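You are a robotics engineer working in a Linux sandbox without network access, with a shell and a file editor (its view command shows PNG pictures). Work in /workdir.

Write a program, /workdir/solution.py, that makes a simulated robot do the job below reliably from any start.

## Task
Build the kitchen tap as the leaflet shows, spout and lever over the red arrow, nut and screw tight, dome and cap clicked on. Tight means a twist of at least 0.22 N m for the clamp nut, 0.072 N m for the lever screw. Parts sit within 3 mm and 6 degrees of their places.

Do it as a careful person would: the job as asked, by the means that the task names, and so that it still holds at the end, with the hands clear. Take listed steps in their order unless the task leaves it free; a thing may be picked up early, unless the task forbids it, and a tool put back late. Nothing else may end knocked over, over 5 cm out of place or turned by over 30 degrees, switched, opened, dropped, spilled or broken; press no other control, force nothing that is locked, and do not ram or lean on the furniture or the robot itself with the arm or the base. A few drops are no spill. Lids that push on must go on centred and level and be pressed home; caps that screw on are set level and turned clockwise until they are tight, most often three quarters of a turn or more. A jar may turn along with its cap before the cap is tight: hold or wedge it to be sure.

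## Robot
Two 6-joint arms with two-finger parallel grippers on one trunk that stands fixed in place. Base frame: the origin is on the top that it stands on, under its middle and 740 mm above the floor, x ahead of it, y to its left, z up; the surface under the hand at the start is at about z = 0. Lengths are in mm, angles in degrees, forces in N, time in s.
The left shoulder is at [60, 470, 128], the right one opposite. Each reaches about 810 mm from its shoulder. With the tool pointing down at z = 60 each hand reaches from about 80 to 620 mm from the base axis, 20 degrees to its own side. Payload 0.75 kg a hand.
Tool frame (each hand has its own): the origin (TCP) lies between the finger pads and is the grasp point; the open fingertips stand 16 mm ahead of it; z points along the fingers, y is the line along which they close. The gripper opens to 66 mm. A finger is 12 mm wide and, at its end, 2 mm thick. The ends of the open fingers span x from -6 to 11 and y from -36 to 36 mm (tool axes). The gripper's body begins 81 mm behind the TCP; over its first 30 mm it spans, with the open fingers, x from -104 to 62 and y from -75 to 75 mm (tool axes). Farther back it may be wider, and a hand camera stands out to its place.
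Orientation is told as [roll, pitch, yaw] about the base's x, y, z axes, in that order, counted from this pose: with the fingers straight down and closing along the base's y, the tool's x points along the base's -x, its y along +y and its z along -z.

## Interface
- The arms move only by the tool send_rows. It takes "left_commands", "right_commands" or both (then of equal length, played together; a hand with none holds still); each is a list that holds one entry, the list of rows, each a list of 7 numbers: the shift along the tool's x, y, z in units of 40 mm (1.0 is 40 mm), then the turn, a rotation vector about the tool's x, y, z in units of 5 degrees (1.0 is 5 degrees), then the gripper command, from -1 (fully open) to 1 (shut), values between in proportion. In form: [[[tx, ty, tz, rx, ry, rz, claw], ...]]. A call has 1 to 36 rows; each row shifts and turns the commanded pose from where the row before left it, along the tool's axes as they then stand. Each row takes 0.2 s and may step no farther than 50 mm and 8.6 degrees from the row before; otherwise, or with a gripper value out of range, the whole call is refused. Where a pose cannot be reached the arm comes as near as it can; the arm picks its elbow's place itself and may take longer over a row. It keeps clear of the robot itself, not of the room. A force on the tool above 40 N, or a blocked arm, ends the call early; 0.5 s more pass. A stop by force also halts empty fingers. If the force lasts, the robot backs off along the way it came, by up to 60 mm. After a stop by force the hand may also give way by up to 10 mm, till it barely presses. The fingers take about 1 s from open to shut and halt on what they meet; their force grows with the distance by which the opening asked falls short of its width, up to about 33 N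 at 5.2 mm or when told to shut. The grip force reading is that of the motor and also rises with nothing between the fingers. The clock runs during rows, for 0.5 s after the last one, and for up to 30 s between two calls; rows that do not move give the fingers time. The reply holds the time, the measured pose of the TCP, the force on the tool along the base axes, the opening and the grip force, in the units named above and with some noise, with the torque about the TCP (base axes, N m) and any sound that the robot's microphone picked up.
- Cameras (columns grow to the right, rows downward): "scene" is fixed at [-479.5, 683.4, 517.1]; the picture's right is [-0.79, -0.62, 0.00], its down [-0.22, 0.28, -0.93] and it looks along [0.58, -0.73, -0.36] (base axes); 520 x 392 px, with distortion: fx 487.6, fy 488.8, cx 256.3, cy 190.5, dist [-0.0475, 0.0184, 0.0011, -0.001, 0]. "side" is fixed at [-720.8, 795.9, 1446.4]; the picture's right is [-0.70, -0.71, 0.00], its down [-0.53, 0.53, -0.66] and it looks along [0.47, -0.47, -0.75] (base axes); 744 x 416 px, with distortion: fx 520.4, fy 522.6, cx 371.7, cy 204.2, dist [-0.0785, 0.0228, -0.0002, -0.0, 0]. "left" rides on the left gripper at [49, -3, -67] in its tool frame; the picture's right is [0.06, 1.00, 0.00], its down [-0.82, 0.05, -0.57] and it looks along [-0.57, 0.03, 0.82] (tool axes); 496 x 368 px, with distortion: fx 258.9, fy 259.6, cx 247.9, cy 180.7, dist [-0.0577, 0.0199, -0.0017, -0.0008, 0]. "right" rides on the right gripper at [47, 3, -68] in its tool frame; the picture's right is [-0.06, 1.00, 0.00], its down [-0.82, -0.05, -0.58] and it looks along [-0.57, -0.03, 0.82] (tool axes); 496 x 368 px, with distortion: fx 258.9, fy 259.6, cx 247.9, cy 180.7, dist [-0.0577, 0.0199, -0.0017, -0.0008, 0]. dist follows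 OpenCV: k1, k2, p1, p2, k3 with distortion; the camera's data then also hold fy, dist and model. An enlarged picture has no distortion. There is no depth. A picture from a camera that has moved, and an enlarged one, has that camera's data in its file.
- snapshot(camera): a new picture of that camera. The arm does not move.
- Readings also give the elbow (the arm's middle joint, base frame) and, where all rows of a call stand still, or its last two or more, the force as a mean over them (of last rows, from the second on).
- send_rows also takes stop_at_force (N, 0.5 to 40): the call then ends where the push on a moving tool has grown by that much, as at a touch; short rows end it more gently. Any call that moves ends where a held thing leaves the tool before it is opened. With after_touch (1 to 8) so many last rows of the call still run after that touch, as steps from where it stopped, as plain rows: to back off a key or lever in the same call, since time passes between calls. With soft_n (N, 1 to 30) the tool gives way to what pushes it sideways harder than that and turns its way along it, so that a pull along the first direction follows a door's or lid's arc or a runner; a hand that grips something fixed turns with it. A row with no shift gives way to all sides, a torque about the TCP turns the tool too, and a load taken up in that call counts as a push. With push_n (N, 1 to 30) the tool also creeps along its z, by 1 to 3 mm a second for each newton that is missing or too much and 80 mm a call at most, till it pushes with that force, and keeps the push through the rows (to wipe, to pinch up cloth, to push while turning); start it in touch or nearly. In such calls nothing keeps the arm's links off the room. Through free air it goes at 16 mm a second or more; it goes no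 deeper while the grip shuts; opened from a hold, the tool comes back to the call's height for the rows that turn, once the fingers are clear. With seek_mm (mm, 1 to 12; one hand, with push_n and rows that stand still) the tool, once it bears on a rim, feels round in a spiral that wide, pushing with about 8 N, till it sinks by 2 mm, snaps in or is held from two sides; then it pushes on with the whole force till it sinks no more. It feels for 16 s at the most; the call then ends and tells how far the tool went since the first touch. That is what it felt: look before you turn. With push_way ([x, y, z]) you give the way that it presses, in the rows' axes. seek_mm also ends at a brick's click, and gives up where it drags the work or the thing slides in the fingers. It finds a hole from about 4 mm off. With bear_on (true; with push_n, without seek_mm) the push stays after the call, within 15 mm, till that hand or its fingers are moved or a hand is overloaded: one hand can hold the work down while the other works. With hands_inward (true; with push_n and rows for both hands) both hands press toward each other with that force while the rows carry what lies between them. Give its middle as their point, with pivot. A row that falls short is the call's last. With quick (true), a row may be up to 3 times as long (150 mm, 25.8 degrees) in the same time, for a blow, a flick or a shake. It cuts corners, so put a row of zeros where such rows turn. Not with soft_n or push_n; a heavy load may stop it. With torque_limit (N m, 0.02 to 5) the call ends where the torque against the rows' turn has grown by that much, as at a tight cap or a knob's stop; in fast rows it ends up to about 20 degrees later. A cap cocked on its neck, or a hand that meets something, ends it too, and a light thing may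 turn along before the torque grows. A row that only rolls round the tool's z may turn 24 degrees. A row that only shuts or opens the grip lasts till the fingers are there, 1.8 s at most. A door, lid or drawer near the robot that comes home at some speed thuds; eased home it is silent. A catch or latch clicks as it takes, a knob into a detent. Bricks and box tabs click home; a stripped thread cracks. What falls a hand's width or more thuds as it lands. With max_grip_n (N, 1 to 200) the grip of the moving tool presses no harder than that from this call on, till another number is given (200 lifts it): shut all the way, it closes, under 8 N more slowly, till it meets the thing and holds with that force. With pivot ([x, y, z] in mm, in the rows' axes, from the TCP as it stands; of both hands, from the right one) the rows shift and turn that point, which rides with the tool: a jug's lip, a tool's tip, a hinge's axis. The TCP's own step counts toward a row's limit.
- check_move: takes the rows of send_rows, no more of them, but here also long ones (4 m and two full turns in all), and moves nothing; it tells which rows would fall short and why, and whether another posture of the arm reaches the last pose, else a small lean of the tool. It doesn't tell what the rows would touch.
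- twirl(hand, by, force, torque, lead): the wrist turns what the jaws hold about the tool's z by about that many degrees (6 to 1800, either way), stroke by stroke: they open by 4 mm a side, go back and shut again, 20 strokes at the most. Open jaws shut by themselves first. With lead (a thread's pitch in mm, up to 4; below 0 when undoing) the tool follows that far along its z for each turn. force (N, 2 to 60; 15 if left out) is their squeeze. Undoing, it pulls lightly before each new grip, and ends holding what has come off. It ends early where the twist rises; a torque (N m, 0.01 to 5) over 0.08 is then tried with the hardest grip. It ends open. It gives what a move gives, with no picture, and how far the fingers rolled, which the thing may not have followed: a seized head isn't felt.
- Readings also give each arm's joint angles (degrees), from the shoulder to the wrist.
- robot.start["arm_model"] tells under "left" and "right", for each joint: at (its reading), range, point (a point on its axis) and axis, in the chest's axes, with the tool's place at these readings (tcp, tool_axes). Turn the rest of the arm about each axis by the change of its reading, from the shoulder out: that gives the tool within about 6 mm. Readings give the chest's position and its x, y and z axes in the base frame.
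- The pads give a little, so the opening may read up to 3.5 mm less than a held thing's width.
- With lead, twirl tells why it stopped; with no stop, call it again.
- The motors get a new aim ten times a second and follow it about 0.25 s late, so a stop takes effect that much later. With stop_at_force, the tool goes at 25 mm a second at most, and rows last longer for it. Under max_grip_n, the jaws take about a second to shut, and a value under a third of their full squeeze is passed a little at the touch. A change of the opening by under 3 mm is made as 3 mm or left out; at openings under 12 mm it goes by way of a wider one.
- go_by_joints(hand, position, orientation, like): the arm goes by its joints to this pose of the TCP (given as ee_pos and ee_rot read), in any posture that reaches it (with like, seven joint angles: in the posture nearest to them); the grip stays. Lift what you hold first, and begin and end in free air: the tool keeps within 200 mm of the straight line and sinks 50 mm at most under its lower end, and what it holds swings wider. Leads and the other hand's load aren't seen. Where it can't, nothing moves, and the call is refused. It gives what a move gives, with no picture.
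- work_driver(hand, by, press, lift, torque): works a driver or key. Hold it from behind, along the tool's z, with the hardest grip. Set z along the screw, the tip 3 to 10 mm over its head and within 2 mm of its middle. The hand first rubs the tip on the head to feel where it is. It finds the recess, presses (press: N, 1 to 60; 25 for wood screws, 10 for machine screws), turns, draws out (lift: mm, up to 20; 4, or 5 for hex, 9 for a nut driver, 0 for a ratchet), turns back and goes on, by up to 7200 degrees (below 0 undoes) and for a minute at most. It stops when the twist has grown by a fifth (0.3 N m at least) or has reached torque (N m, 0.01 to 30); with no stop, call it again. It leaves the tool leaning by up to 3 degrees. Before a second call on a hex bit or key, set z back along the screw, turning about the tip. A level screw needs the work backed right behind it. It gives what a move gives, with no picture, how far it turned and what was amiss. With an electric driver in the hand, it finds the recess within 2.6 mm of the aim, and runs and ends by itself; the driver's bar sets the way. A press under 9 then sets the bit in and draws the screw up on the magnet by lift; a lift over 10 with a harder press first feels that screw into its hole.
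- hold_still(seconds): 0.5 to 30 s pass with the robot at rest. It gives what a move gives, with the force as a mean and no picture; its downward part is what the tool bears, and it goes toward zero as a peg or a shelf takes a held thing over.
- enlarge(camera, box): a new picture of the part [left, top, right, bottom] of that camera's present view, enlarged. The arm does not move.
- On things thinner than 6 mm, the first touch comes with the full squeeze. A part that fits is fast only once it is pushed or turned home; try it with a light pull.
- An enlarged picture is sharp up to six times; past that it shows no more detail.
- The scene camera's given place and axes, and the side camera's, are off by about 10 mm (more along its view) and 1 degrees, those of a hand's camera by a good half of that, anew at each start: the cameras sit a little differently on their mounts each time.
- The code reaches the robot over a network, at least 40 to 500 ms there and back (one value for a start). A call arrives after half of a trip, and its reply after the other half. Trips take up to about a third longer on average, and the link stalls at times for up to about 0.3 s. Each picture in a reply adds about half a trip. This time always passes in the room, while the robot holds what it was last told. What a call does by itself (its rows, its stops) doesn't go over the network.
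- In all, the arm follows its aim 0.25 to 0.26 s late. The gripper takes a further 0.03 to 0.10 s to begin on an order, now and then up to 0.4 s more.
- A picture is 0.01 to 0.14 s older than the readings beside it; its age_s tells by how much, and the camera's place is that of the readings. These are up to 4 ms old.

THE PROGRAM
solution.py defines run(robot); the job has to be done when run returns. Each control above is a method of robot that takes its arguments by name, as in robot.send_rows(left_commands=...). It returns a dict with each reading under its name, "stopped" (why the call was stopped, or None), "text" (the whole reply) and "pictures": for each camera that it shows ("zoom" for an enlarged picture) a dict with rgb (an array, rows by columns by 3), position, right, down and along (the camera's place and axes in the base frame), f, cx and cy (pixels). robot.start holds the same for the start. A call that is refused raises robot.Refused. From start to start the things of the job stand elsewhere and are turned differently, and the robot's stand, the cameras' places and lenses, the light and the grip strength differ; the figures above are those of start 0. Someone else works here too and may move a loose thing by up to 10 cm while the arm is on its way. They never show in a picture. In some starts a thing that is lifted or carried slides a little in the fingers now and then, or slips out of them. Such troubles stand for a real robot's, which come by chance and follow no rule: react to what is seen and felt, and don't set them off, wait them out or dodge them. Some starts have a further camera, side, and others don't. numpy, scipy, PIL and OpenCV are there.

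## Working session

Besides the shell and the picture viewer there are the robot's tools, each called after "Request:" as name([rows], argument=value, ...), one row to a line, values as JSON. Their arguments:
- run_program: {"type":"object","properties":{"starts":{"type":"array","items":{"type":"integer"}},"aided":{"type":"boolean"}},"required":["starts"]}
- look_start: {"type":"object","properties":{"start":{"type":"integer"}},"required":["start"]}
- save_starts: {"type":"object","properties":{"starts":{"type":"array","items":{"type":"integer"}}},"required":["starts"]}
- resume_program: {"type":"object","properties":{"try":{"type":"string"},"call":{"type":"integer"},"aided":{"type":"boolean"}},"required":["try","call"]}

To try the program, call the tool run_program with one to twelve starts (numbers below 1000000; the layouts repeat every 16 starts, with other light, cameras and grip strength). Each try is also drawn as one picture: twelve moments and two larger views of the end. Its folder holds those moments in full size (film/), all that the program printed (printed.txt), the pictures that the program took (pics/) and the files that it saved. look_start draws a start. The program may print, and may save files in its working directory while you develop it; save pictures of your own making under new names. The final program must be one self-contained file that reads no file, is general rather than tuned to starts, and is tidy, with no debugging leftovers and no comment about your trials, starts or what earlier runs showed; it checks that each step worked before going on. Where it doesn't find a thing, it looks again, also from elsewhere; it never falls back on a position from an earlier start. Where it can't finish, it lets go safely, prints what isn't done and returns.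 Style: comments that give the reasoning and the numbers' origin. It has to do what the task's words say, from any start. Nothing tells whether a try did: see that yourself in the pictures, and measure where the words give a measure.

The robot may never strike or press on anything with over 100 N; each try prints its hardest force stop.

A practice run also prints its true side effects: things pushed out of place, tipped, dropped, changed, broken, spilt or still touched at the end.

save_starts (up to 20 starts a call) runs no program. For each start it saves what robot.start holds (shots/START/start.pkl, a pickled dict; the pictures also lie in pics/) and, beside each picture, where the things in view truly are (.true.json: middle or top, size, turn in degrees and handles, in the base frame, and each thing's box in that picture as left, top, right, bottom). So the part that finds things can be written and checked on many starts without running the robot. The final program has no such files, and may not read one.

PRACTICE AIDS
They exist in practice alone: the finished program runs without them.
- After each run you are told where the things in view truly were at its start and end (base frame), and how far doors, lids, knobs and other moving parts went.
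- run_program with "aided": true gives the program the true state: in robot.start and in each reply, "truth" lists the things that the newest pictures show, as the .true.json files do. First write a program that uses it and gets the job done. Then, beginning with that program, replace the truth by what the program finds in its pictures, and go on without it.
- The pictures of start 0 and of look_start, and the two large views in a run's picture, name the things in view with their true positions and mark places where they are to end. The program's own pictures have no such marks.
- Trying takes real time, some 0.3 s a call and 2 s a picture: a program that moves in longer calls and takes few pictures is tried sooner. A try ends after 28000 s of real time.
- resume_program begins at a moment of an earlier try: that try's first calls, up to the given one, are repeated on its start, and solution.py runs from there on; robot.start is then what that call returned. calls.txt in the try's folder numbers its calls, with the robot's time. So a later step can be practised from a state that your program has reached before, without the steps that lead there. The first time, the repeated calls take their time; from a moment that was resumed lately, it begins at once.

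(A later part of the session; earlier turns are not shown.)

```bash
cd /workdir && cat src/50_calib.py src/60_room.py src/70_cell.py src/75_survey.py
```

```text
# ---------------------------------------------------------------- calibration

def colour_masks(view):
    """Where a picture is brass-yellow and where it is red, by ratios, which the light changes little."""
    r, g, b = view.smooth().transpose(2, 0, 1) + 4
    return (b < 0.55 * r) & (b < 0.66 * g) & (g > 0.6 * r), (g < 0.56 * r) & (b < 0.62 * r) & (b > 0.72 * g)


def fit_stand(view, expected, reach):
    """The stand's pose as this view has it, sought within reach (mm) of the expected one."""
    camera = view.camera
    middle = apply(expected, Z * SLAB_TOP)
    scale = np.linalg.norm(middle - camera[:3, 3]) / view.f
    span = int(reach / scale) + 1
    found = [np.pad(mask.astype(np.float32), span) for mask in colour_masks(view)]
    overlay = Overlay(view, camera, stand_outline, view.fingers())
    starts = []
    for roll in (-8, -4, 0, 4, 8):  # the wrist's zero errors also turn the picture
        T = shift(middle) @ turn(unit(middle - camera[:3, 3]) * roll) @ shift(-middle) @ expected
        drawn = [view.mask_of([apply(inv(camera) @ T, solid)]).astype(np.float32) for solid in (BODY.hull, ARROW)]
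        votes = sum(cv2.matchTemplate(a, b - 0.6 * cv2.blur(b, (31, 31)), cv2.TM_CCORR) / (b.sum() + 300)
                    for a, b in zip(found, drawn))
        _, score, _, best = cv2.minMaxLoc(votes)
        starts.append((score, shift(camera[:3, :2] @ (np.array(best) - span) * scale) @ T))
    starts = [T for _, T in sorted(starts, key=lambda s: -s[0])[:2]]
    fits = [refine([overlay], T, T, [4] * 3 + [15] * 3, (12, 9, 6, 4, 3, 2, 1.5)) for T in starts]
    return max(fits, key=lambda fit: fit.count)


def red_patches(view):
    """Where a picture shows red patches of about the arrow's size (400 mm2), if they lie on the slab."""
    _, _, stats, middles = cv2.connectedComponentsWithStats(colour_masks(view)[1].astype(np.uint8))
    for area, middle in zip(stats[1:, cv2.CC_STAT_AREA], view.on_level(middles[1:], SLAB_TOP)):
        depth = apply(inv(view.camera), middle)[2]
        if 150 < area * (depth / view.f) ** 2 < 800 and depth < 600:
            yield middle


def spot_stand(view):
    """The stand's pose if this picture shows it: the red arrow, pointing away from the brass body."""
    def likeness(T):
        drawn = [view.mask_of([apply(inv(view.camera) @ T, solid)]) for solid in (BODY.hull, ARROW)]
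        return sum((a * b).sum() / (b.sum() + 20) for a, b in zip(masks, drawn))

    masks = colour_masks(view)
    for middle in red_patches(view):
        guess = max((shift(middle) @ turn(Z * yaw) @ shift(-ARROW.mean(0)) for yaw in range(0, 360, 10)), key=likeness)
        if likeness(guess) > 1 and convincing(fit := fit_stand(view, guess, 20)):
            return fit.pose
    return None


def convincing(fit):
    return fit.share > 0.7 and fit.count > 70


def fit_fingers(view, reach):
    """The tool's pose in the camera's frame, from the two fingertips."""
    overlay = Overlay(view, np.eye(4), lambda eye: finger_outline(view.width), np.zeros(view.rgb.shape[:2]))
    expected = inv(view.arm.mount)
    starts = [overlay.slide(shift(Z * depth) @ expected, reach) for depth in range(-reach, reach + 1, 2)]
    starts = [T for T, _ in sorted(starts, key=lambda s: -s[1])[:4]]
    fits = [refine([overlay], T, expected, [0.6] * 3 + [12] * 3, (5, 3, 2, 1.5)) for T in starts]
    return max(fits, key=lambda fit: fit.count)


class Calibration:
    """Finds both arms' errors and the stand's pose from all sightings of the stand and of the fingers."""

    def __init__(self, arms, stand):
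        self.arms, self.stand = arms, stand
        self.sightings = []

    def note(self, arm, q, in_camera, information, floor):
        """floor is the error (degrees, mm) left however sharp the picture is: gear play and flex."""
        doubt = np.linalg.inv(information + 1e-4 * np.eye(6)) + np.diag(np.repeat(floor, 3) ** 2)
        self.sightings.append((arm, q, in_camera, np.linalg.cholesky(np.linalg.inv(doubt)).T))

    def add_stand(self, view, reach):
        fit = fit_stand(view, self.stand, reach)
        good = convincing(fit)
        if good:
            self.note(view.arm, view.q, inv(view.camera) @ fit.pose, fit.information, (0.08, 0.25))
            self.solve()
        return good

    def add_fingers(self, view, reach):
        fit = fit_fingers(view, reach)
        good = fit.share > 0.8 and fit.count > 65
        if good:
            self.note(view.arm, None, fit.pose, fit.information, (0.15, 0.1))
            self.solve()
        return good

    def adopt(self, x):
        self.stand = pose(rot(Z * x[2]), (x[0], x[1], 0))
        for arm, errors in zip(self.arms, x[3:].reshape(2, -1)):
            arm.set_errors(errors)

    def misses(self, x):
        self.adopt(x)
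        result = []
        for arm, q, in_camera, weight in self.sightings:
            expected = inv(arm.mount) if q is None else inv(arm.tool_at(q) @ arm.mount) @ self.stand
            result.append(weight @ to_six(inv(in_camera) @ expected))
        return np.concatenate(result)

    def solve(self):
        x = np.concatenate([self.stand[:2, 3], [heading(self.stand)]] + [arm.errors for arm in self.arms])
        prior = np.diag(np.r_[0, 0, 0, np.tile(ERROR_SPREAD ** -2, 2)])
        for tolerance in (300, 20, 4):  # first let a new sighting pull, then discount any that disagrees
            miss, slope = jacobian(self.misses, x, 0.01)
            weights = np.repeat(1 / (1 + (miss.reshape(-1, 6) ** 2).sum(1) / tolerance ** 2), 6)
            x = x - np.linalg.solve(slope.T * weights @ slope + prior + 1e-6 * np.eye(len(x)),
                                    slope.T @ (weights * miss) + prior @ x)
        self.adopt(x)


# ---------------------------------------------------------------- keeping clear of things

@functools.lru_cache(None)
def hand_balls(opening):
    """The hand as balls (x, y, z, radius); those far from the tips are padded, since they stray more."""
    balls = [(55, 0, -75, 18), (35, 0, -80, 14), (-50, 0, -125, 22), (-100, 12, -127, 36), (-100, -12, -127, 36)]
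    balls += [(0, y, -97, 24) for y in range(-60, 61, 20)] + [(0, 0, z, 42) for z in (-125, -160, -200)]
    for back in (1, 4, 8, 13, 19, 27, 37, 49, 62, 76):
        (far, inner, z), _, (near, outer, _), _ = finger_section(opening, back)
        near, half = near + 0.13 * back, (outer - inner) / 2
        for x in np.linspace(far + half, near - half, 4):
            balls += [(x, side * (inner + half), z, half + 0.07 * back) for side in (1, -1)]
    return np.array(balls, float)


def arm_balls(arm, q, opening, load=None):
    """Centres and radii of balls round the forearm, the hand and the points that it carries."""
    links = arm.chain.links(q + arm.zeros)
    elbow, wrist = (apply(arm.base @ links[k], arm.chain.points[k]) for k in (2, 4))
    balls = hand_balls(round(opening))
    if load is not None:
        balls = np.vstack([balls, np.c_[load, np.ones(len(load))]])
    centres = apply(arm.base @ links[-1] @ arm.chain.tool, balls[:, :3])
    return np.vstack([centres, np.linspace(elbow, wrist, 10)]), np.r_[balls[:, 3], np.full(10, 38)]


def load_of(part, held):
    return None if part is None else apply(held, part.skin[::max(1, len(part.skin) // 150)])


class Room:
    """Everything that an arm must not touch, as a cloud of points over the bench."""

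    def __init__(self, cloud):
        self.tree = cKDTree(cloud)

    def distance(self, points, limit=80):
        return np.minimum(self.tree.query(points, distance_upper_bound=limit)[0], limit)

    def gap(self, arm, q, opening, load=None, bench=True):
        centres, radii = arm_balls(arm, q, opening, load)
        free = self.distance(centres) - radii
        above = (centres[:, 2] - radii)[bench | (radii > 6)]  # fingertips have to come down to the bench
        return min(free.min(), above.min())

    def gap_along(self, arm, path, load):
        gaps = []
        for a, b in zip(path, path[1:]):
            count = 2 + int(np.abs(b - a) @ [10, 10, 8, 4, 4, 2] / 25)  # mm that the hand moves per degree
            gaps += [self.gap(arm, q, arm.width, load) for q in np.linspace(a, b, count)]
        return min(gaps)

    def route(self, arm, end):
        """Up, across and down, at the lowest height that leaves room for the arm's 20 mm of play."""
        load, routes = load_of(arm.part, arm.held), []
        for height in (0, 110, 160, 210, 250, 290, 330, 380):
            up, down = raised(arm, arm.q, height), raised(arm, end, height)[::-1]
            gap = min(self.gap_along(arm, [up[-1], down[0]], load),
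                      self.gap_along(arm, [arm.q] + up, load) + 22, self.gap_along(arm, down + [end], load) + 22)
            routes.append((gap - height / 100, up[1:] + down))
            if gap > 22:
                return routes[-1][1]
        gap, path = max(routes, key=lambda route: route[0])
        if gap < 4:
            raise Trouble(f"the {arm.side} arm has no clear way")
        return path


def raised(arm, q, height, step=40):
    """Joint angles from q up to a height: straight up while that is in reach, then by the shoulder."""
    path = [q]
    while len(path) < 12 and (T := arm.tool_at(path[-1]))[2, 3] < height - 5:
        rise = min(step, height - T[2, 3])
        q = arm.solve(shift(Z * rise) @ T)
        path.append(path[-1] - SHOULDER * rise / 9 if q is None else q)
    return path


def effort(a, b):
    """Roughly the seconds between two postures."""
    return (np.abs(a - b) * [1.6, 1.6, 1.3, 1, 1, 1]).max() / 36


def attitude(yaw, pitch=0.0):
    """Fingers down, turned by yaw; a positive pitch swings them towards the camera's side."""
    return turn(Z * yaw) @ DOWN @ turn(Y * pitch)


def viewpoints(arm, target, distances, pitches):
    """Postures that have the target in the upper half of the picture, where the fingers never are."""
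    for distance, pitch, yaw in itertools.product(distances, pitches, range(0, 360, 15)):
        sight = apply(arm.mount, distance * unit(np.array([0, -0.2, 1])))
        q = arm.solve(shift(target) @ attitude(yaw, pitch) @ shift(-sight), spare=6)
        if q is not None and q[2] > 30 and abs(q[3]) < 80:
            yield q


# ---------------------------------------------------------------- the two arms on their bench

def grid(xs, ys, zs):
    return np.stack(np.meshgrid(xs, ys, zs, indexing="ij"), -1).reshape(-1, 3).astype(float)


def robot_cloud(arms):
    """The post in the middle, which leans backwards, and the arms' feet."""
    pieces = [Prism(52, 0, 50, ""), Prism(40, 50, 120, ""), Prism(22, 0, 500, "", frame=shift(Z * 100) @ turn(Y * -15))]
    for arm in arms:
        foot = shift(arm.chain.shoulder * [1, 1, 0])
        pieces += [Prism(radius, 0, height, "", frame=foot) for radius, height in ((108, 8), (68, 85), (55, 170))]
    return np.vstack([piece.skin()[::2] for piece in pieces])


class Cell:
    """What is known of the bench, and how the arms get about on it."""

    def __init__(self, robot):
        self.robot = robot
        self.arms = [Arm(robot, "left"), Arm(robot, "right")]
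        self.body = robot_cloud(self.arms)
        # Until the bench has been seen, the hands stay as high as they start, and higher over its far end.
        ys = np.arange(-600, 600, 20)
        self.clutter = np.vstack([grid(np.arange(0, 520, 20), ys, 215), grid(np.arange(520, 800, 20), ys, 270)])
        self.calibration = self.busy = None
        self.places, self.last_seen = {}, {}  # the pose of each part found; where a missing one was
        self.overviews, self.details = [], []

    @property
    def stand(self):
        return self.calibration.stand

    def nearest(self, place):
        return sorted(self.arms, key=lambda arm: np.linalg.norm(arm.chain.shoulder - place))

    def other(self, arm):
        return self.arms[arm is self.arms[0]]

    def home(self, part):
        return self.stand @ shift(Z * part.seat)

    def room(self, but=None, built=(), at_tap=False):
        """What is in the way, but for one part; with some parts as if built on, or without the tap's column."""
        places = self.places | {part: self.home(part) for part in built}
        cloud = np.vstack([self.body, self.clutter] + [apply(T, p.skin) for p, T in places.items() if p is not but])
        if self.calibration:
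            cloud = np.vstack([cloud] + [apply(self.stand, piece.skin()) for piece in (SLAB, BODY)])
        if at_tap:
            cloud = cloud[np.linalg.norm(cloud[:, :2] - self.stand[:2, 3], axis=1) > np.where(cloud[:, 2] > 52, 31, 60)]
        return Room(cloud)

    def drive(self, arm, q):
        if arm is not self.busy:  # a stop of one arm also resets the other one's command
            self.busy = arm
            arm.resync()
        arm.follow(self.room().route(arm, q))

    def park(self, arm):
        """Fold an arm up in front of its own shoulder, out of the other one's way."""
        parked = np.array([8.0, -22, 0, 0, 0, 0]) + [0, 0, 95, 0, 100, 0]
        if np.abs(arm.q - parked)[:3].max() > 8:
            self.drive(arm, parked)

    def travel(self, arm, q):
        if arm.tool_at(q)[1, 3] * np.sign(arm.chain.shoulder[1]) < 380:
            self.park(self.other(arm))
        self.drive(arm, q)

    def clear_viewpoints(self, arm, target, distances, pitches):
        """Viewpoints with room for the arm and a free line of sight, the nearest first."""
        room, load = self.room(), load_of(arm.part, arm.held)
        for q in sorted(viewpoints(arm, target, distances, pitches), key=lambda q: effort(q, arm.q)):
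            if room.gap(arm, q, arm.width, load) > 25:
                yield q

    def scan(self, arm, spots):
        """Pictures from high over these spots: one whole, and four enlarged enough to show a screw."""
        for spot in spots:
            q = next(self.clear_viewpoints(arm, np.r_[spot, 0], (365, 400), (24, 16)), None)
            if q is not None:
                self.travel(arm, q)
                self.overviews.append(arm.picture((0, 0), (1, 1)))
                for corner in itertools.product((0.07, 0.47), (0.0, 0.40)):
                    self.details.append(arm.picture(corner, np.add(corner, 0.46)))

    def views_of_red(self):
        """Further pictures of each red patch so far, from several sides."""
        for middle in [middle for view in self.overviews for middle in red_patches(view)]:
            arm = self.nearest(middle)[0]
            for q in itertools.islice(self.clear_viewpoints(arm, middle, (330,), (24, 8)), 0, 13, 6):
                self.travel(arm, q)
                yield arm.picture((0, 0), (1, 1))

    def find_stand(self):
        for view in itertools.chain(self.overviews, self.views_of_red()):
            found = spot_stand(view)
            if found is not None:
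                self.calibration = Calibration(self.arms, pose(rot(Z * heading(found)), found[:3, 3] * [1, 1, 0]))
                self.calibration.add_stand(view, 30)
                return
        raise Trouble("the stand with the tap body is nowhere in sight")

    def calibrate(self, arm, distances, pitches, count):
        """Look at the stand from postures as unlike each other as can be."""
        options = np.array(list(self.clear_viewpoints(arm, apply(self.stand, Z * 80), distances, pitches)))
        chosen = [arm.q]
        for _ in range(min(count, len(options))):
            apart = np.linalg.norm((options[:, None] - chosen) * [3, 2, 1.5, 1, 1.5, 0.6], axis=2).min(1)
            chosen.append(options[apart.argmax()])
        good = 0
        for q in sorted(chosen[1:], key=lambda q: q[5] * -np.sign(arm.q[5])):
            self.travel(arm, q)
            view = arm.look(apply(self.stand, np.vstack([SLAB.hull[4:], BODY.hull])), 25 if good < 2 else 8)
            good += self.calibration.add_stand(view, 70 if good < 3 else 20)
            self.overviews.append(arm.picture((0, 0), (1, 1)))
        return good

    def get_bearings(self):
        for arm in self.arms:
            self.scan(arm, np.array([(400, 110), (190, 90), (130, 260), (390, 320)]) * [1, np.sign(arm.chain.shoulder[1])])
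        self.find_stand()
        for arm in self.arms[::-1]:
            any(self.calibration.add_fingers(view, 36) for view in self.overviews if view.arm is arm)
            for _ in range(4):
                if self.calibration.add_fingers(arm.look(apply(arm.tool, finger_outline(arm.width).points), 4), 8):
                    break
                self.calibrate(arm, (300, 360), (-10, 10, 30), 1)
            self.calibrate(arm, (280, 340, 400), (-15, 0, 15, 30), 6)


# ---------------------------------------------------------------- finding the parts

LYING = [0.7, 0.7, 10, 10, 10, 1.5]  # how far a part on the bench may be from a guess: degrees, then mm


def same_way(part, T, like):
    """Of the poses in which the part looks the same as in T, the one turned most like the other."""
    angle = swing(T[:3, 2], T[:3, 0], like[:3, 0])
    return T @ turn(Z * (angle - (wrap(angle, part.period) if part.period else 0)))


class Survey(Cell):

    @property
    def fitter(self):
        """Only the nearer arm reaches the top of the tap with its fingers upright."""
        return self.nearest(self.stand[:3, 3])[0]

    def relook(self, arm, part):
        """Fit a part afresh from where the arm is."""
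        T = self.places[part]
        view = arm.look(apply(T, part.corners), 10)
        guesses = [shift(Z * rise) @ T @ turn(Z * yaw) for yaw in ((0, 10, 20) if part is NUT else (0,))
                   for rise in ((0,) if part is SCREW else (0, -3, 3))]  # a screw is too small to show its distance
        fit = fit_part(view, part, guesses, 10, LYING)
        if fit.share < 0.45:
            self.last_seen[part] = self.places.pop(part)[:3, 3]
            raise Trouble(f"the {part.name} is not where it was")
        self.places[part] = same_way(part, fit.pose, T)
```

```bash
cd /workdir && cat src/80_handling.py src/90_job.py
```

```text
# ---------------------------------------------------------------- taking parts and putting them down

HOVER = 45  # from this far above its grip, the hand's camera sees a part whole, above the fingers
OFF_AXIS = 1.0  # what gets turned is held this near the wrist's axis, just inside the fingertips' edge
HELD = np.array([4, 4, 4, 2, 2, 2])  # how far a part may settle in the fingers: degrees, then mm


def grip_on(part, yaw, pitch):
    """The tool's pose in the part's frame."""
    aside = OFF_AXIS if part in (NUT, SCREW) else TIP[0]
    return shift(Z * part.waist) @ attitude(yaw, pitch) @ shift((-aside, 0, part.bite - TIP[2]))


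def pitches_for(part, T, to_fit):
    """How the fingers may slant against the axis of a part that lies at T."""
    if lean(T) > 45:  # to stand it upright, the hand leans one way at the bench and the other way at the tap
        return (-42, -47) if to_fit else np.array([0, 12, -12, 24, -24, 36, -36]) - lean(T)
    return (0, 12, -12, 24, -24) if not to_fit else (0, 10, -10) if part is SPOUT else (0,)


class Handling(Survey):

    def opening_for(self, part):
        return min(FULL_OPENING, part.span + 16)

    def grips(self, arm, part, T, room, to_fit):
        """The ways in which an arm can take a part lying at T, the roomiest first."""
        turns = list(itertools.product(part.yaws, pitches_for(part, T, to_fit)))
        if part is SCREW and not to_fit:
            turns += [(yaw + 180, -pitch) for yaw, pitch in turns]
        options = []
        for yaw, pitch in turns:
            grip = grip_on(part, yaw, pitch)
            path = [arm.solve(shift(Z * rise) @ T @ grip, spare=5) for rise in (0, 20, HOVER)]
            if all(q is not None and abs(q[3]) < 80 for q in path):
                gap = min(room.gap(arm, q, self.opening_for(part), bench=False) for q in path)
                if gap > 1:
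                    slant = 4 * abs(pitch) if to_fit else lean(T @ grip @ DOWN)
                    awkward = slant / 4 + 30 * abs((T @ grip)[2, 1]) + max(0, 40 - path[-1][2]) / 4
                    options.append((awkward + effort(arm.q, path[-1]) / 2 - min(gap, 14), len(options), grip))
        return [grip for _, _, grip in sorted(options)]

    def ways_to(self, arm, part, held, T, rise, period, room):
        """Poses like T, but for turns that don't matter, to which the arm can lower a part that it holds so."""
        options = []
        for yaw in range(0, 360, period or 15):
            goal = shift(T[:3, 3]) @ turn(Z * yaw) @ pose(T[:3, :3])
            path = [arm.solve(shift(Z * height) @ goal @ inv(held), spare=6) for height in (0, rise)]
            if all(q is not None and abs(q[3]) < 80 for q in path):
                load = load_of(part, held) if T[2, 3] < SLAB_TOP else None
                gap = min(room.gap(arm, q, self.opening_for(part), load, bench=False) for q in path)
                if gap > 6:
                    awkward = abs(path[0][5]) / 30 + abs(path[0][3]) / 15 + max(0, 45 - path[-1][2]) / 4
                    options.append((awkward - min(gap, 20), yaw, goal))
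        return [goal for _, _, goal in sorted(options)]

    def level_with_top(self, part):
        """The part's height when its underside is level with the top of the tap as built before it."""
        tops = [other.seat + other.corners[:, 2].max() for other in before(part) if other is not SPOUT]
        return max(tops + [BODY_TOP]) - part.corners[:, 2].min()

    def ways_home(self, part, held):
        rise = self.level_with_top(part) + 10 - part.seat
        return self.ways_to(self.fitter, part, held, self.home(part), rise, part.period, self.room(part, at_tap=True))

    def fitting_grip(self, part, T, room):
        """A grip by which the part can go straight from T onto the tap, or None."""
        grips = self.grips(self.fitter, part, T, room, True)[:8]
        return next((grip for grip in grips if self.ways_home(part, inv(grip))), None)

    def free_spots(self, arm, room, later):
        """Bare places on the bench that this arm shares with the fitting one, the roomiest first."""
        spots = grid(np.arange(90, 560, 10), np.arange(-400, 400, 10), 0)
        far = np.max([np.linalg.norm((spots - a.chain.shoulder)[:, :2], axis=1) for a in (arm, self.fitter)], 0)
        spots, far = spots[(far > 200) & (far < 570)], far[(far > 200) & (far < 570)]
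        worth = sum(r.distance(spots + Z * 10, 60) + r.distance(spots + Z * 130, 110) / 2 for r in (room, later))
        worth -= far.clip(480) / 3 + np.linalg.norm(spots - self.stand[:3, 3], axis=1) / 20
        while len(spots):
            best = spots[worth.argmax()]
            yield best
            apart = np.linalg.norm(spots - best, axis=1) > 35
            spots, worth = spots[apart], worth[apart]

    def staging_place(self, arm, part, held):
        """Where an arm that holds the part so can leave it for the fitting arm, or None."""
        room, later = self.room(part), self.room(part, before(part))
        for spot in itertools.islice(self.free_spots(arm, room, later), 12):
            goals = self.ways_to(arm, part, held, shift(spot) @ part.rests[0], HOVER, 0, room)
            for goal in goals[:1 if len(part.yaws) > 6 else None]:
                if self.fitting_grip(part, goal, later) is not None:
                    return goal
        return None

    def plan_to_bring(self, part):
        T, room = self.places[part], self.room(part)
        for arm in self.nearest(T[:3, 3]):
            for grip in self.grips(arm, part, T, room, False)[:5]:
                if (goal := self.staging_place(arm, part, inv(grip))) is not None:
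                    return arm, grip, goal
        raise Trouble(f"the {part.name} lies where neither hand can take it")

    def bring(self, part):
        """Move a part to where the fitting arm can take it in the way that it has to go on."""
        arm, grip, goal = self.plan_to_bring(part)
        self.take(arm, part, grip)
        self.set_down(arm, goal)

    def close_on(self, arm, part, grip):
        """Come down round a part from above it and shut the fingers."""
        T = self.places[part]
        arm.settle(shift(Z * min(part.corners[:, 2].max(), 48)) @ shift(Z * (8 - part.waist)) @ T @ grip, across=1.0)
        left = arm.sink(shift(Z * 0.5) @ T @ grip, TIP, 5, TOUCH)
        if left > part.bite:
            raise Trouble(f"the fingers do not get down round the {part.name}")
        arm.grip(0, max_grip_n=200)
        held = inv(arm.tool) @ self.places.pop(part)
        arm.part, arm.held, arm.slipped = part, shift(-Y * apply(held, Z * part.waist)[1]) @ held, False

    def take(self, arm, part, grip):
        arm.opening = self.opening_for(part)
        self.travel(arm, arm.solve(shift(Z * HOVER) @ self.places[part] @ grip))
        self.relook(arm, part)
        self.close_on(arm, part, grip)
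        arm.lift(35)
        self.check_hold(arm)

    def check_hold(self, arm):
        """Measure how the part sits in the fingers; it may have slid or swung. Tells whether that showed."""
        part, T = arm.part, arm.tool @ arm.held
        if not arm.holding:
            raise Trouble(f"the {part.name} is not in the fingers")
        view = arm.look(apply(T, part.corners), 8)
        fit = fit_part(view, part, [T], 6, HELD / (2.5 if part is SCREW else 1))
        if fit.share < 0.7:
            pivot = arm.tool @ shift(apply(arm.held, Z * part.waist))
            guesses = [pivot @ turn(Y * angle) @ inv(pivot) @ T for angle in range(-40, 41, 8)]
            moved = fit_part(view, part, guesses, 12, HELD)
            fit = moved if moved.share > 0.6 and worth(moved) > 1.4 * worth(fit) else fit
        sure = fit.share > 0.5 and fit.count > 25
        if sure:
            was, now = (apply(P, Z * part.waist) - view.camera[:3, 3] for P in (T, fit.pose))
            back = (unit(now) * np.linalg.norm(was) - now) * (part is SCREW)  # too small to show its distance
            arm.held = inv(arm.tool) @ shift(back) @ same_way(part, fit.pose, T)
        return sure

    def let_go(self, arm, rise=45):
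        part = arm.part
        self.places[part], arm.part = arm.tool @ arm.held, None
        arm.relax()
        arm.grip(self.opening_for(part))
        arm.lift(rise)

    def set_down(self, arm, goal):
        part = arm.part
        self.hover(arm, goal @ inv(arm.held), 35)
        self.check_hold(arm)
        arm.settle(shift(Z * 5) @ goal @ inv(arm.held), arm.held[:3, 3], across=3)
        if arm.sink(shift(-Z) @ goal @ inv(arm.held), arm.held[:3, 3], 2, TOUCH - 1) > 5:
            raise Trouble(f"the {part.name} does not get down to the bench")
        self.let_go(arm)
        self.places[part] = shift((self.places[part] - goal)[:3, 3] * [1, 1, 0]) @ goal

    def hover(self, arm, T, rise):
        """Go to above a pose, with the shoulder so far back that it need only come forward from there."""
        high, low = arm.solve(shift(Z * rise) @ T, 0), arm.solve(T, 0)
        if high is None or low is None:
            raise Trouble(f"the {arm.side} arm cannot get there")
        high[1] = min(high[1], low[1])
        self.travel(arm, high)


# ---------------------------------------------------------------- building the tap

# Tightening: the torque that the task asks, the grip for running the thread down, which slips before
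# it can strip it, the thread's pitch, and the fingertips' height over the part's origin.
Thread = collections.namedtuple("Thread", "torque squeeze pitch tips")
THREADS = {NUT: Thread(0.22, 12, 1.5, 5), SCREW: Thread(0.072, 25, 0.8, 0.8)}
WRIST_FRICTION = 0.025  # what the wrist reads while it turns freely
PUSH_HOME = 31  # push fits take up to 25 N, and friction adds to the reading
# Where the fingertips press a part down: how far apart they are, and the height of its top face there.
SHOULDERS = {BASE_RING: (48, 10), SPOUT: (46, 48), SLIP_RING: (46, 5), CARTRIDGE: (17, 48), DOME: (36, 24),
             LEVER: (16, 18), CAP: (0, 10.5)}


class Job(Handling):

    def __init__(self, robot):
        super().__init__(robot)
        self.done, self.twists = [], {}

    def on_tap(self, part):
        T = self.places.get(part)
        return T is not None and np.linalg.norm((T - self.stand)[:2, 3]) < 5 and T[2, 3] > SLAB_TOP - 3

    def make_room(self, part):
        """Move a part now if the tap, once built that far, would keep both hands from it."""
        later = self.room(part, before(part))
        if part in self.places and not any(self.grips(arm, part, self.places[part], later, False) for arm in self.arms):
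            self.locate(part)
            self.bring(part)

    def fetch(self, part):
        self.locate(part)
        for _ in range(3):
            grip = self.fitting_grip(part, self.places[part], self.room(part))
            if grip is not None:
                return self.take(self.fitter, part, grip)
            self.bring(part)
        raise Trouble(f"the {part.name} cannot be taken in the way that it has to go on")

    def put_on(self, part):
        arm, top, foot = self.fitter, self.level_with_top(part), Z * part.corners[:, 2].min()

        def lower(height, step, force):
            arm.sink(at(height), apply(arm.held, foot), step, force)
            return (arm.tool @ arm.held)[2, 3] - height

        def at(height):
            return shift(aside + Z * (height - part.seat)) @ goals[0] @ inv(arm.held)

        for miss in (0, 0, 0.8, -0.8, 0, 1.5, -1.5):  # a single camera is least sure of distance
            aside, goals = np.zeros(3), self.ways_home(part, arm.held)
            if not goals:
                raise Trouble(f"the {part.name} cannot go on as it is held")
            self.hover(arm, at(top - 10), 24)
            sure = self.check_hold(arm)
            arm.settle(at(top + 9), apply(arm.held, foot), across=1.0, tries=5)
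            if not (self.check_hold(arm) or sure):
                raise Trouble(f"the {part.name} sits askew in the fingers")
            sight = unit(apply(arm.tool @ arm.held, foot) - (arm.tool @ arm.mount)[:3, 3])
            aside = miss * unit(sight * [1, 1, 0]) + self.hole_offset(part)
            arm.heard = ""
            if top > part.entry + 10:
                lower(part.entry + 7, 4, TOUCH)
            if lower(part.entry - 5, 0.9 if part is SCREW else 1.5, TOUCH) < 3 or part is CAP:
                break
            height = (arm.tool @ arm.held)[2, 3]
            if part is SCREW and height > part.entry + 1:
                # Its tip is on the lever now, which tells where on the line of sight it is.
                farther = np.clip((top - 0.8 - height) / min(sight[2], -0.3), -2, 2)
                arm.held = inv(arm.tool) @ shift(sight * farther) @ arm.tool @ arm.held
            arm.relax()
            arm.lift(top + 10 - height)
        else:
            raise Trouble(f"the {part.name} does not find its way on")
        force = PUSH_HOME if part is CARTRIDGE else TOUCH + 2
        lower(part.seat + 5, 2 if part is SCREW else 5, force)
        lower(part.seat - 2, 2, force)
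        if part in (DOME, CAP):
            arm.press(apply(arm.held, foot), PUSH_HOME)
        self.let_go(arm, 20 if part in THREADS else 45)

    def hole_offset(self, part):
        """The lever has play on its stem, so its hole is looked for, in one picture with the screw."""
        if part is not SCREW:
            return np.zeros(3)
        view = self.fitter.look(self.home(SCREW)[:3, 3], 22)
        fit = fit_part(view, LEVER, [self.places[LEVER]], 3, [2, 2, 1, 1.5, 1.5, 1])
        offset = (apply(fit.pose, Z * (SCREW.seat - LEVER.seat)) - self.stand[:3, 3]) * [1, 1, 0]
        return offset.clip(-2, 2) * (fit.share > 0.6)

    def straddle(self, part, T):
        """Bring the open fingers down round a part on the tap, unless they are there already.

        They must stay off the part's seat: drawn down on it by the thread, they rub and feign a twist.
        """
        arm, middle = self.fitter, TIP * Z

        def astray():
            move, twist = arm.miss(T, middle)
            return math.hypot(*move[:2]) > 1.5 or np.linalg.norm(twist) > 3 or apply(arm.tool, middle)[2] < part.seat

        arm.opening = self.opening_for(part)
        for _ in range(5):
            if astray():
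                if apply(arm.tool, middle)[2] < T[2, 3]:
                    arm.lift(12)
                self.hover(arm, T, max(16, LEVER.entry + 24 - T[2, 3]))
                arm.settle(shift(Z * 16) @ T, middle, across=1.0, tries=6)
                arm.sink(shift(Z * 5) @ T, middle, 3, TOUCH)
            if arm.sink(T, middle, 1.0, TOUCH) < 1 and not astray():
                return arm.steady()
        raise Trouble(f"the fingers do not get round the {part.name}")

    def tighten(self, part):
        """Turn the nut or the screw in strokes of the wrist. Returns the twist that it bore in the end."""
        arm, thread = self.fitter, THREADS[part]
        flats, proud = heading(self.places[part]), self.places[part][2, 3] - part.seat
        starts = [shift(apply(self.home(part), Z * thread.tips)) @ attitude(flats + yaw) @ shift((-OFF_AXIS, 0, -TIP[2]))
                  for yaw in range(0, 360, part.period or 5)]
        start = max((T for T in starts if arm.solve(T, 6) is not None), key=lambda T: arm.solve(T)[5], default=None)
        if start is None:
            raise Trouble(f"the {part.name} is out of reach")
        stiff, pulls = False, []
        for _ in range(36):  # the screw needs nine strokes of 300 degrees
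            self.straddle(part, shift(Z * max(0, proud - 2)) @ start)
            wound = arm.aim[5]
            arm.grip(0, max_grip_n=200 if stiff else thread.squeeze)
            if abs(arm.width - part.span) > 3.5:
                raise Trouble(f"the {part.name} is not between the fingers")
            if stiff:
                twist = self.pull_tight(thread.torque)
                stiff, pulls = (True, pulls + [twist]) if twist else (False, [])
            else:
                stopped = arm.roll(wound + 140, 15, torque_limit=0.8 * thread.torque)
                proud -= thread.pitch * (wound - arm.q[5]) / 360
                stiff = stopped or arm.twist > thread.torque or proud < -1.5
            lost = arm.width < part.span - 3.5
            arm.grip(self.opening_for(part), max_grip_n=200)
            if lost:  # fingers that snap off the head can turn it back
                pulls = []
                arm.lift(15)
            elif len(pulls) == 5 or len(pulls) > 1 and pulls[-1] > 1.4 * thread.torque:
                arm.lift(45)
                return max(pulls[1:])
            arm.roll(arm.aim[5] - wound)
        raise Trouble(f"the {part.name} turns but does not get tight")

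    def pull_tight(self, torque):
        """Turn on in small steps. Returns the twist reached, or 0 if the thread still runs freely.

        On the screw the fingers slip, and bite best as the head's corners pass, so this goes on for 60 degrees.
        """
        arm, felt, best = self.fitter, [], 0.001
        began = arm.tool[:2, 3]
        while len(felt) < 40 and best <= 1.4 * torque and np.linalg.norm(arm.tool[:2, 3] - began) < 3:
            arm.roll(1.5)
            felt.append(arm.twist - WRIST_FRICTION)
            best = max(best, np.mean(felt[-5:]) - 0.04 / math.sqrt(len(felt[-5:])))  # less twice the noise
            if len(felt) > 6 and np.mean(felt[1:]) < 0.4 * torque:
                return 0
        return best

    def feel_screw(self):
        """The screw's pose on the tap, by a touch on its head; in pictures its mirror image misleads."""
        arm, head = self.fitter, SCREW.corners[:, 2].max()
        grip = shift(Z * head) @ DOWN @ shift(-TIP)
        arm.opening = 0
        for goal in self.ways_home(SCREW, inv(grip))[:1]:
            self.hover(arm, goal @ grip, 24)
            arm.settle(shift(Z * 12) @ goal @ grip, across=1.0, tries=6)
            proud = arm.sink(shift(-4 * Z) @ goal @ grip, TIP, 1.0, TOUCH + 1) - 3.2  # the pads give 0.8 mm
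            arm.relax()
            arm.lift(30)
            if proud > -2:
                self.places[SCREW] = shift(Z * proud) @ self.home(SCREW)
                return shift(Z * proud)
        self.last_seen[SCREW] = self.places.pop(SCREW)[:3, 3]
        raise Trouble("the screw is not in the lever")

    def tamp(self, part):
        """Press a part home with the fingertips on its top."""
        arm, (arm.opening, height) = self.fitter, SHOULDERS[part]
        for yaw in part.yaws:
            grip = shift(Z * height) @ attitude(yaw) @ shift(-TIP)
            for goal in self.ways_home(part, inv(grip))[:1]:
                above = max(self.level_with_top(part) - height, self.places[part][2, 3]) - part.seat
                above += 28 if part is CARTRIDGE else 10  # clear of its stem
                self.hover(arm, goal @ grip, above + 10)
                arm.settle(shift(Z * above) @ goal @ grip, across=0.8, tries=6)
                arm.sink(shift(-2 * Z) @ goal @ grip, TIP, 2.5, 2 * TOUCH)
                arm.press(TIP, PUSH_HOME + 3)
                arm.relax()
                return arm.lift(above + 30)
        raise Trouble(f"the {part.name} is out of reach")

    def align(self, part, angle):
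        """Turn a part on the tap clockwise by a few degrees."""
        arm, T = self.fitter, self.places[part]
        grips = self.grips(arm, part, T, self.room(part, at_tap=True), True)
        if not grips:
            raise Trouble(f"the {part.name} is out of reach")
        arm.opening = self.opening_for(part)
        self.hover(arm, T @ grips[0], HOVER)
        self.close_on(arm, part, grips[0])
        goal = arm.q[5] - angle
        for _ in range(4):
            arm.roll(np.clip(arm.q[5] - goal, -4, 4))
            if abs(arm.q[5] - goal) < 0.4 or abs(arm.twist) > 0.3:
                break
        self.let_go(arm)

    def measure(self, part):
        """Look at the tap from the side, where heights show, for the part's pose on it."""
        if part is SCREW:
            return self.feel_screw()
        arm, home = self.fitter, self.home(part)
        arm.opening = FULL_OPENING
        for q in itertools.islice(self.clear_viewpoints(arm, home[:3, 3], (200,), (-25,)), 0, 9, 4):
            self.travel(arm, q)
            fit = fit_on_tap(arm.look(apply(home, part.corners), 12), part, home)
            if fit.share > 0.4:
                self.places[part] = same_way(part, fit.pose, home)
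                return inv(home) @ self.places[part]
        self.last_seen[part] = self.places.pop(part)[:3, 3]
        raise Trouble(f"the {part.name} is not on the tap")

    def install(self, part):
        """Put a part on, unless it is there, and work on it till it is seen to be home."""
        arm = self.fitter
        if not self.on_tap(part):
            self.fetch(part)
            self.put_on(part)
        elif part in THREADS:
            self.measure(part)
        if part in THREADS:
            self.twists[part] = self.tighten(part)
        for attempt in range(4):
            off = self.measure(part)
            if part.period == 360 and abs(heading(off)) > 3:  # half of what the task allows, as for the height
                self.align(part, heading(off))
            elif off[2, 3] < 1.5 and (arm.clicked or part not in (DOME, CAP) or attempt > 1):
                return self.done.append(part)
            elif part in THREADS:
                break
            else:
                self.tamp(part)
        raise Trouble(f"the {part.name} does not go home")

    def recover(self):
        """After trouble: empty hands go up and open; what is still held goes back on the bench."""
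        for arm in self.arms:
            if arm.part and not arm.holding:
                self.last_seen[arm.part], arm.part = arm.tool[:3, 3], None
            if arm.tool[2, 3] < 220:
                arm.relax()
                if not arm.part:
                    arm.grip(arm.width + 10)
                arm.lift(50)
            if arm.part:
                goal = self.staging_place(arm, arm.part, arm.held)
                if goal is None:
                    raise Trouble(f"there is no place to put the {arm.part.name} down")
                self.set_down(arm, goal)

    def persist(self, step, part, tries=8):
        for attempt in range(tries):
            try:
                if attempt:
                    self.recover()
                return step(part)
            except Trouble as trouble:
                last = trouble
        raise last

    def build(self):
        self.get_bearings()
        self.survey()
        self.calibrate(self.other(self.fitter), (190, 230), (0, 15, 30), 3)
        self.calibrate(self.fitter, (170, 200), (-30, -12, 6, 24), 6)
        for part in PARTS:
            self.persist(self.make_room, part)
        for part in PARTS:
            self.persist(self.install, part)
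```

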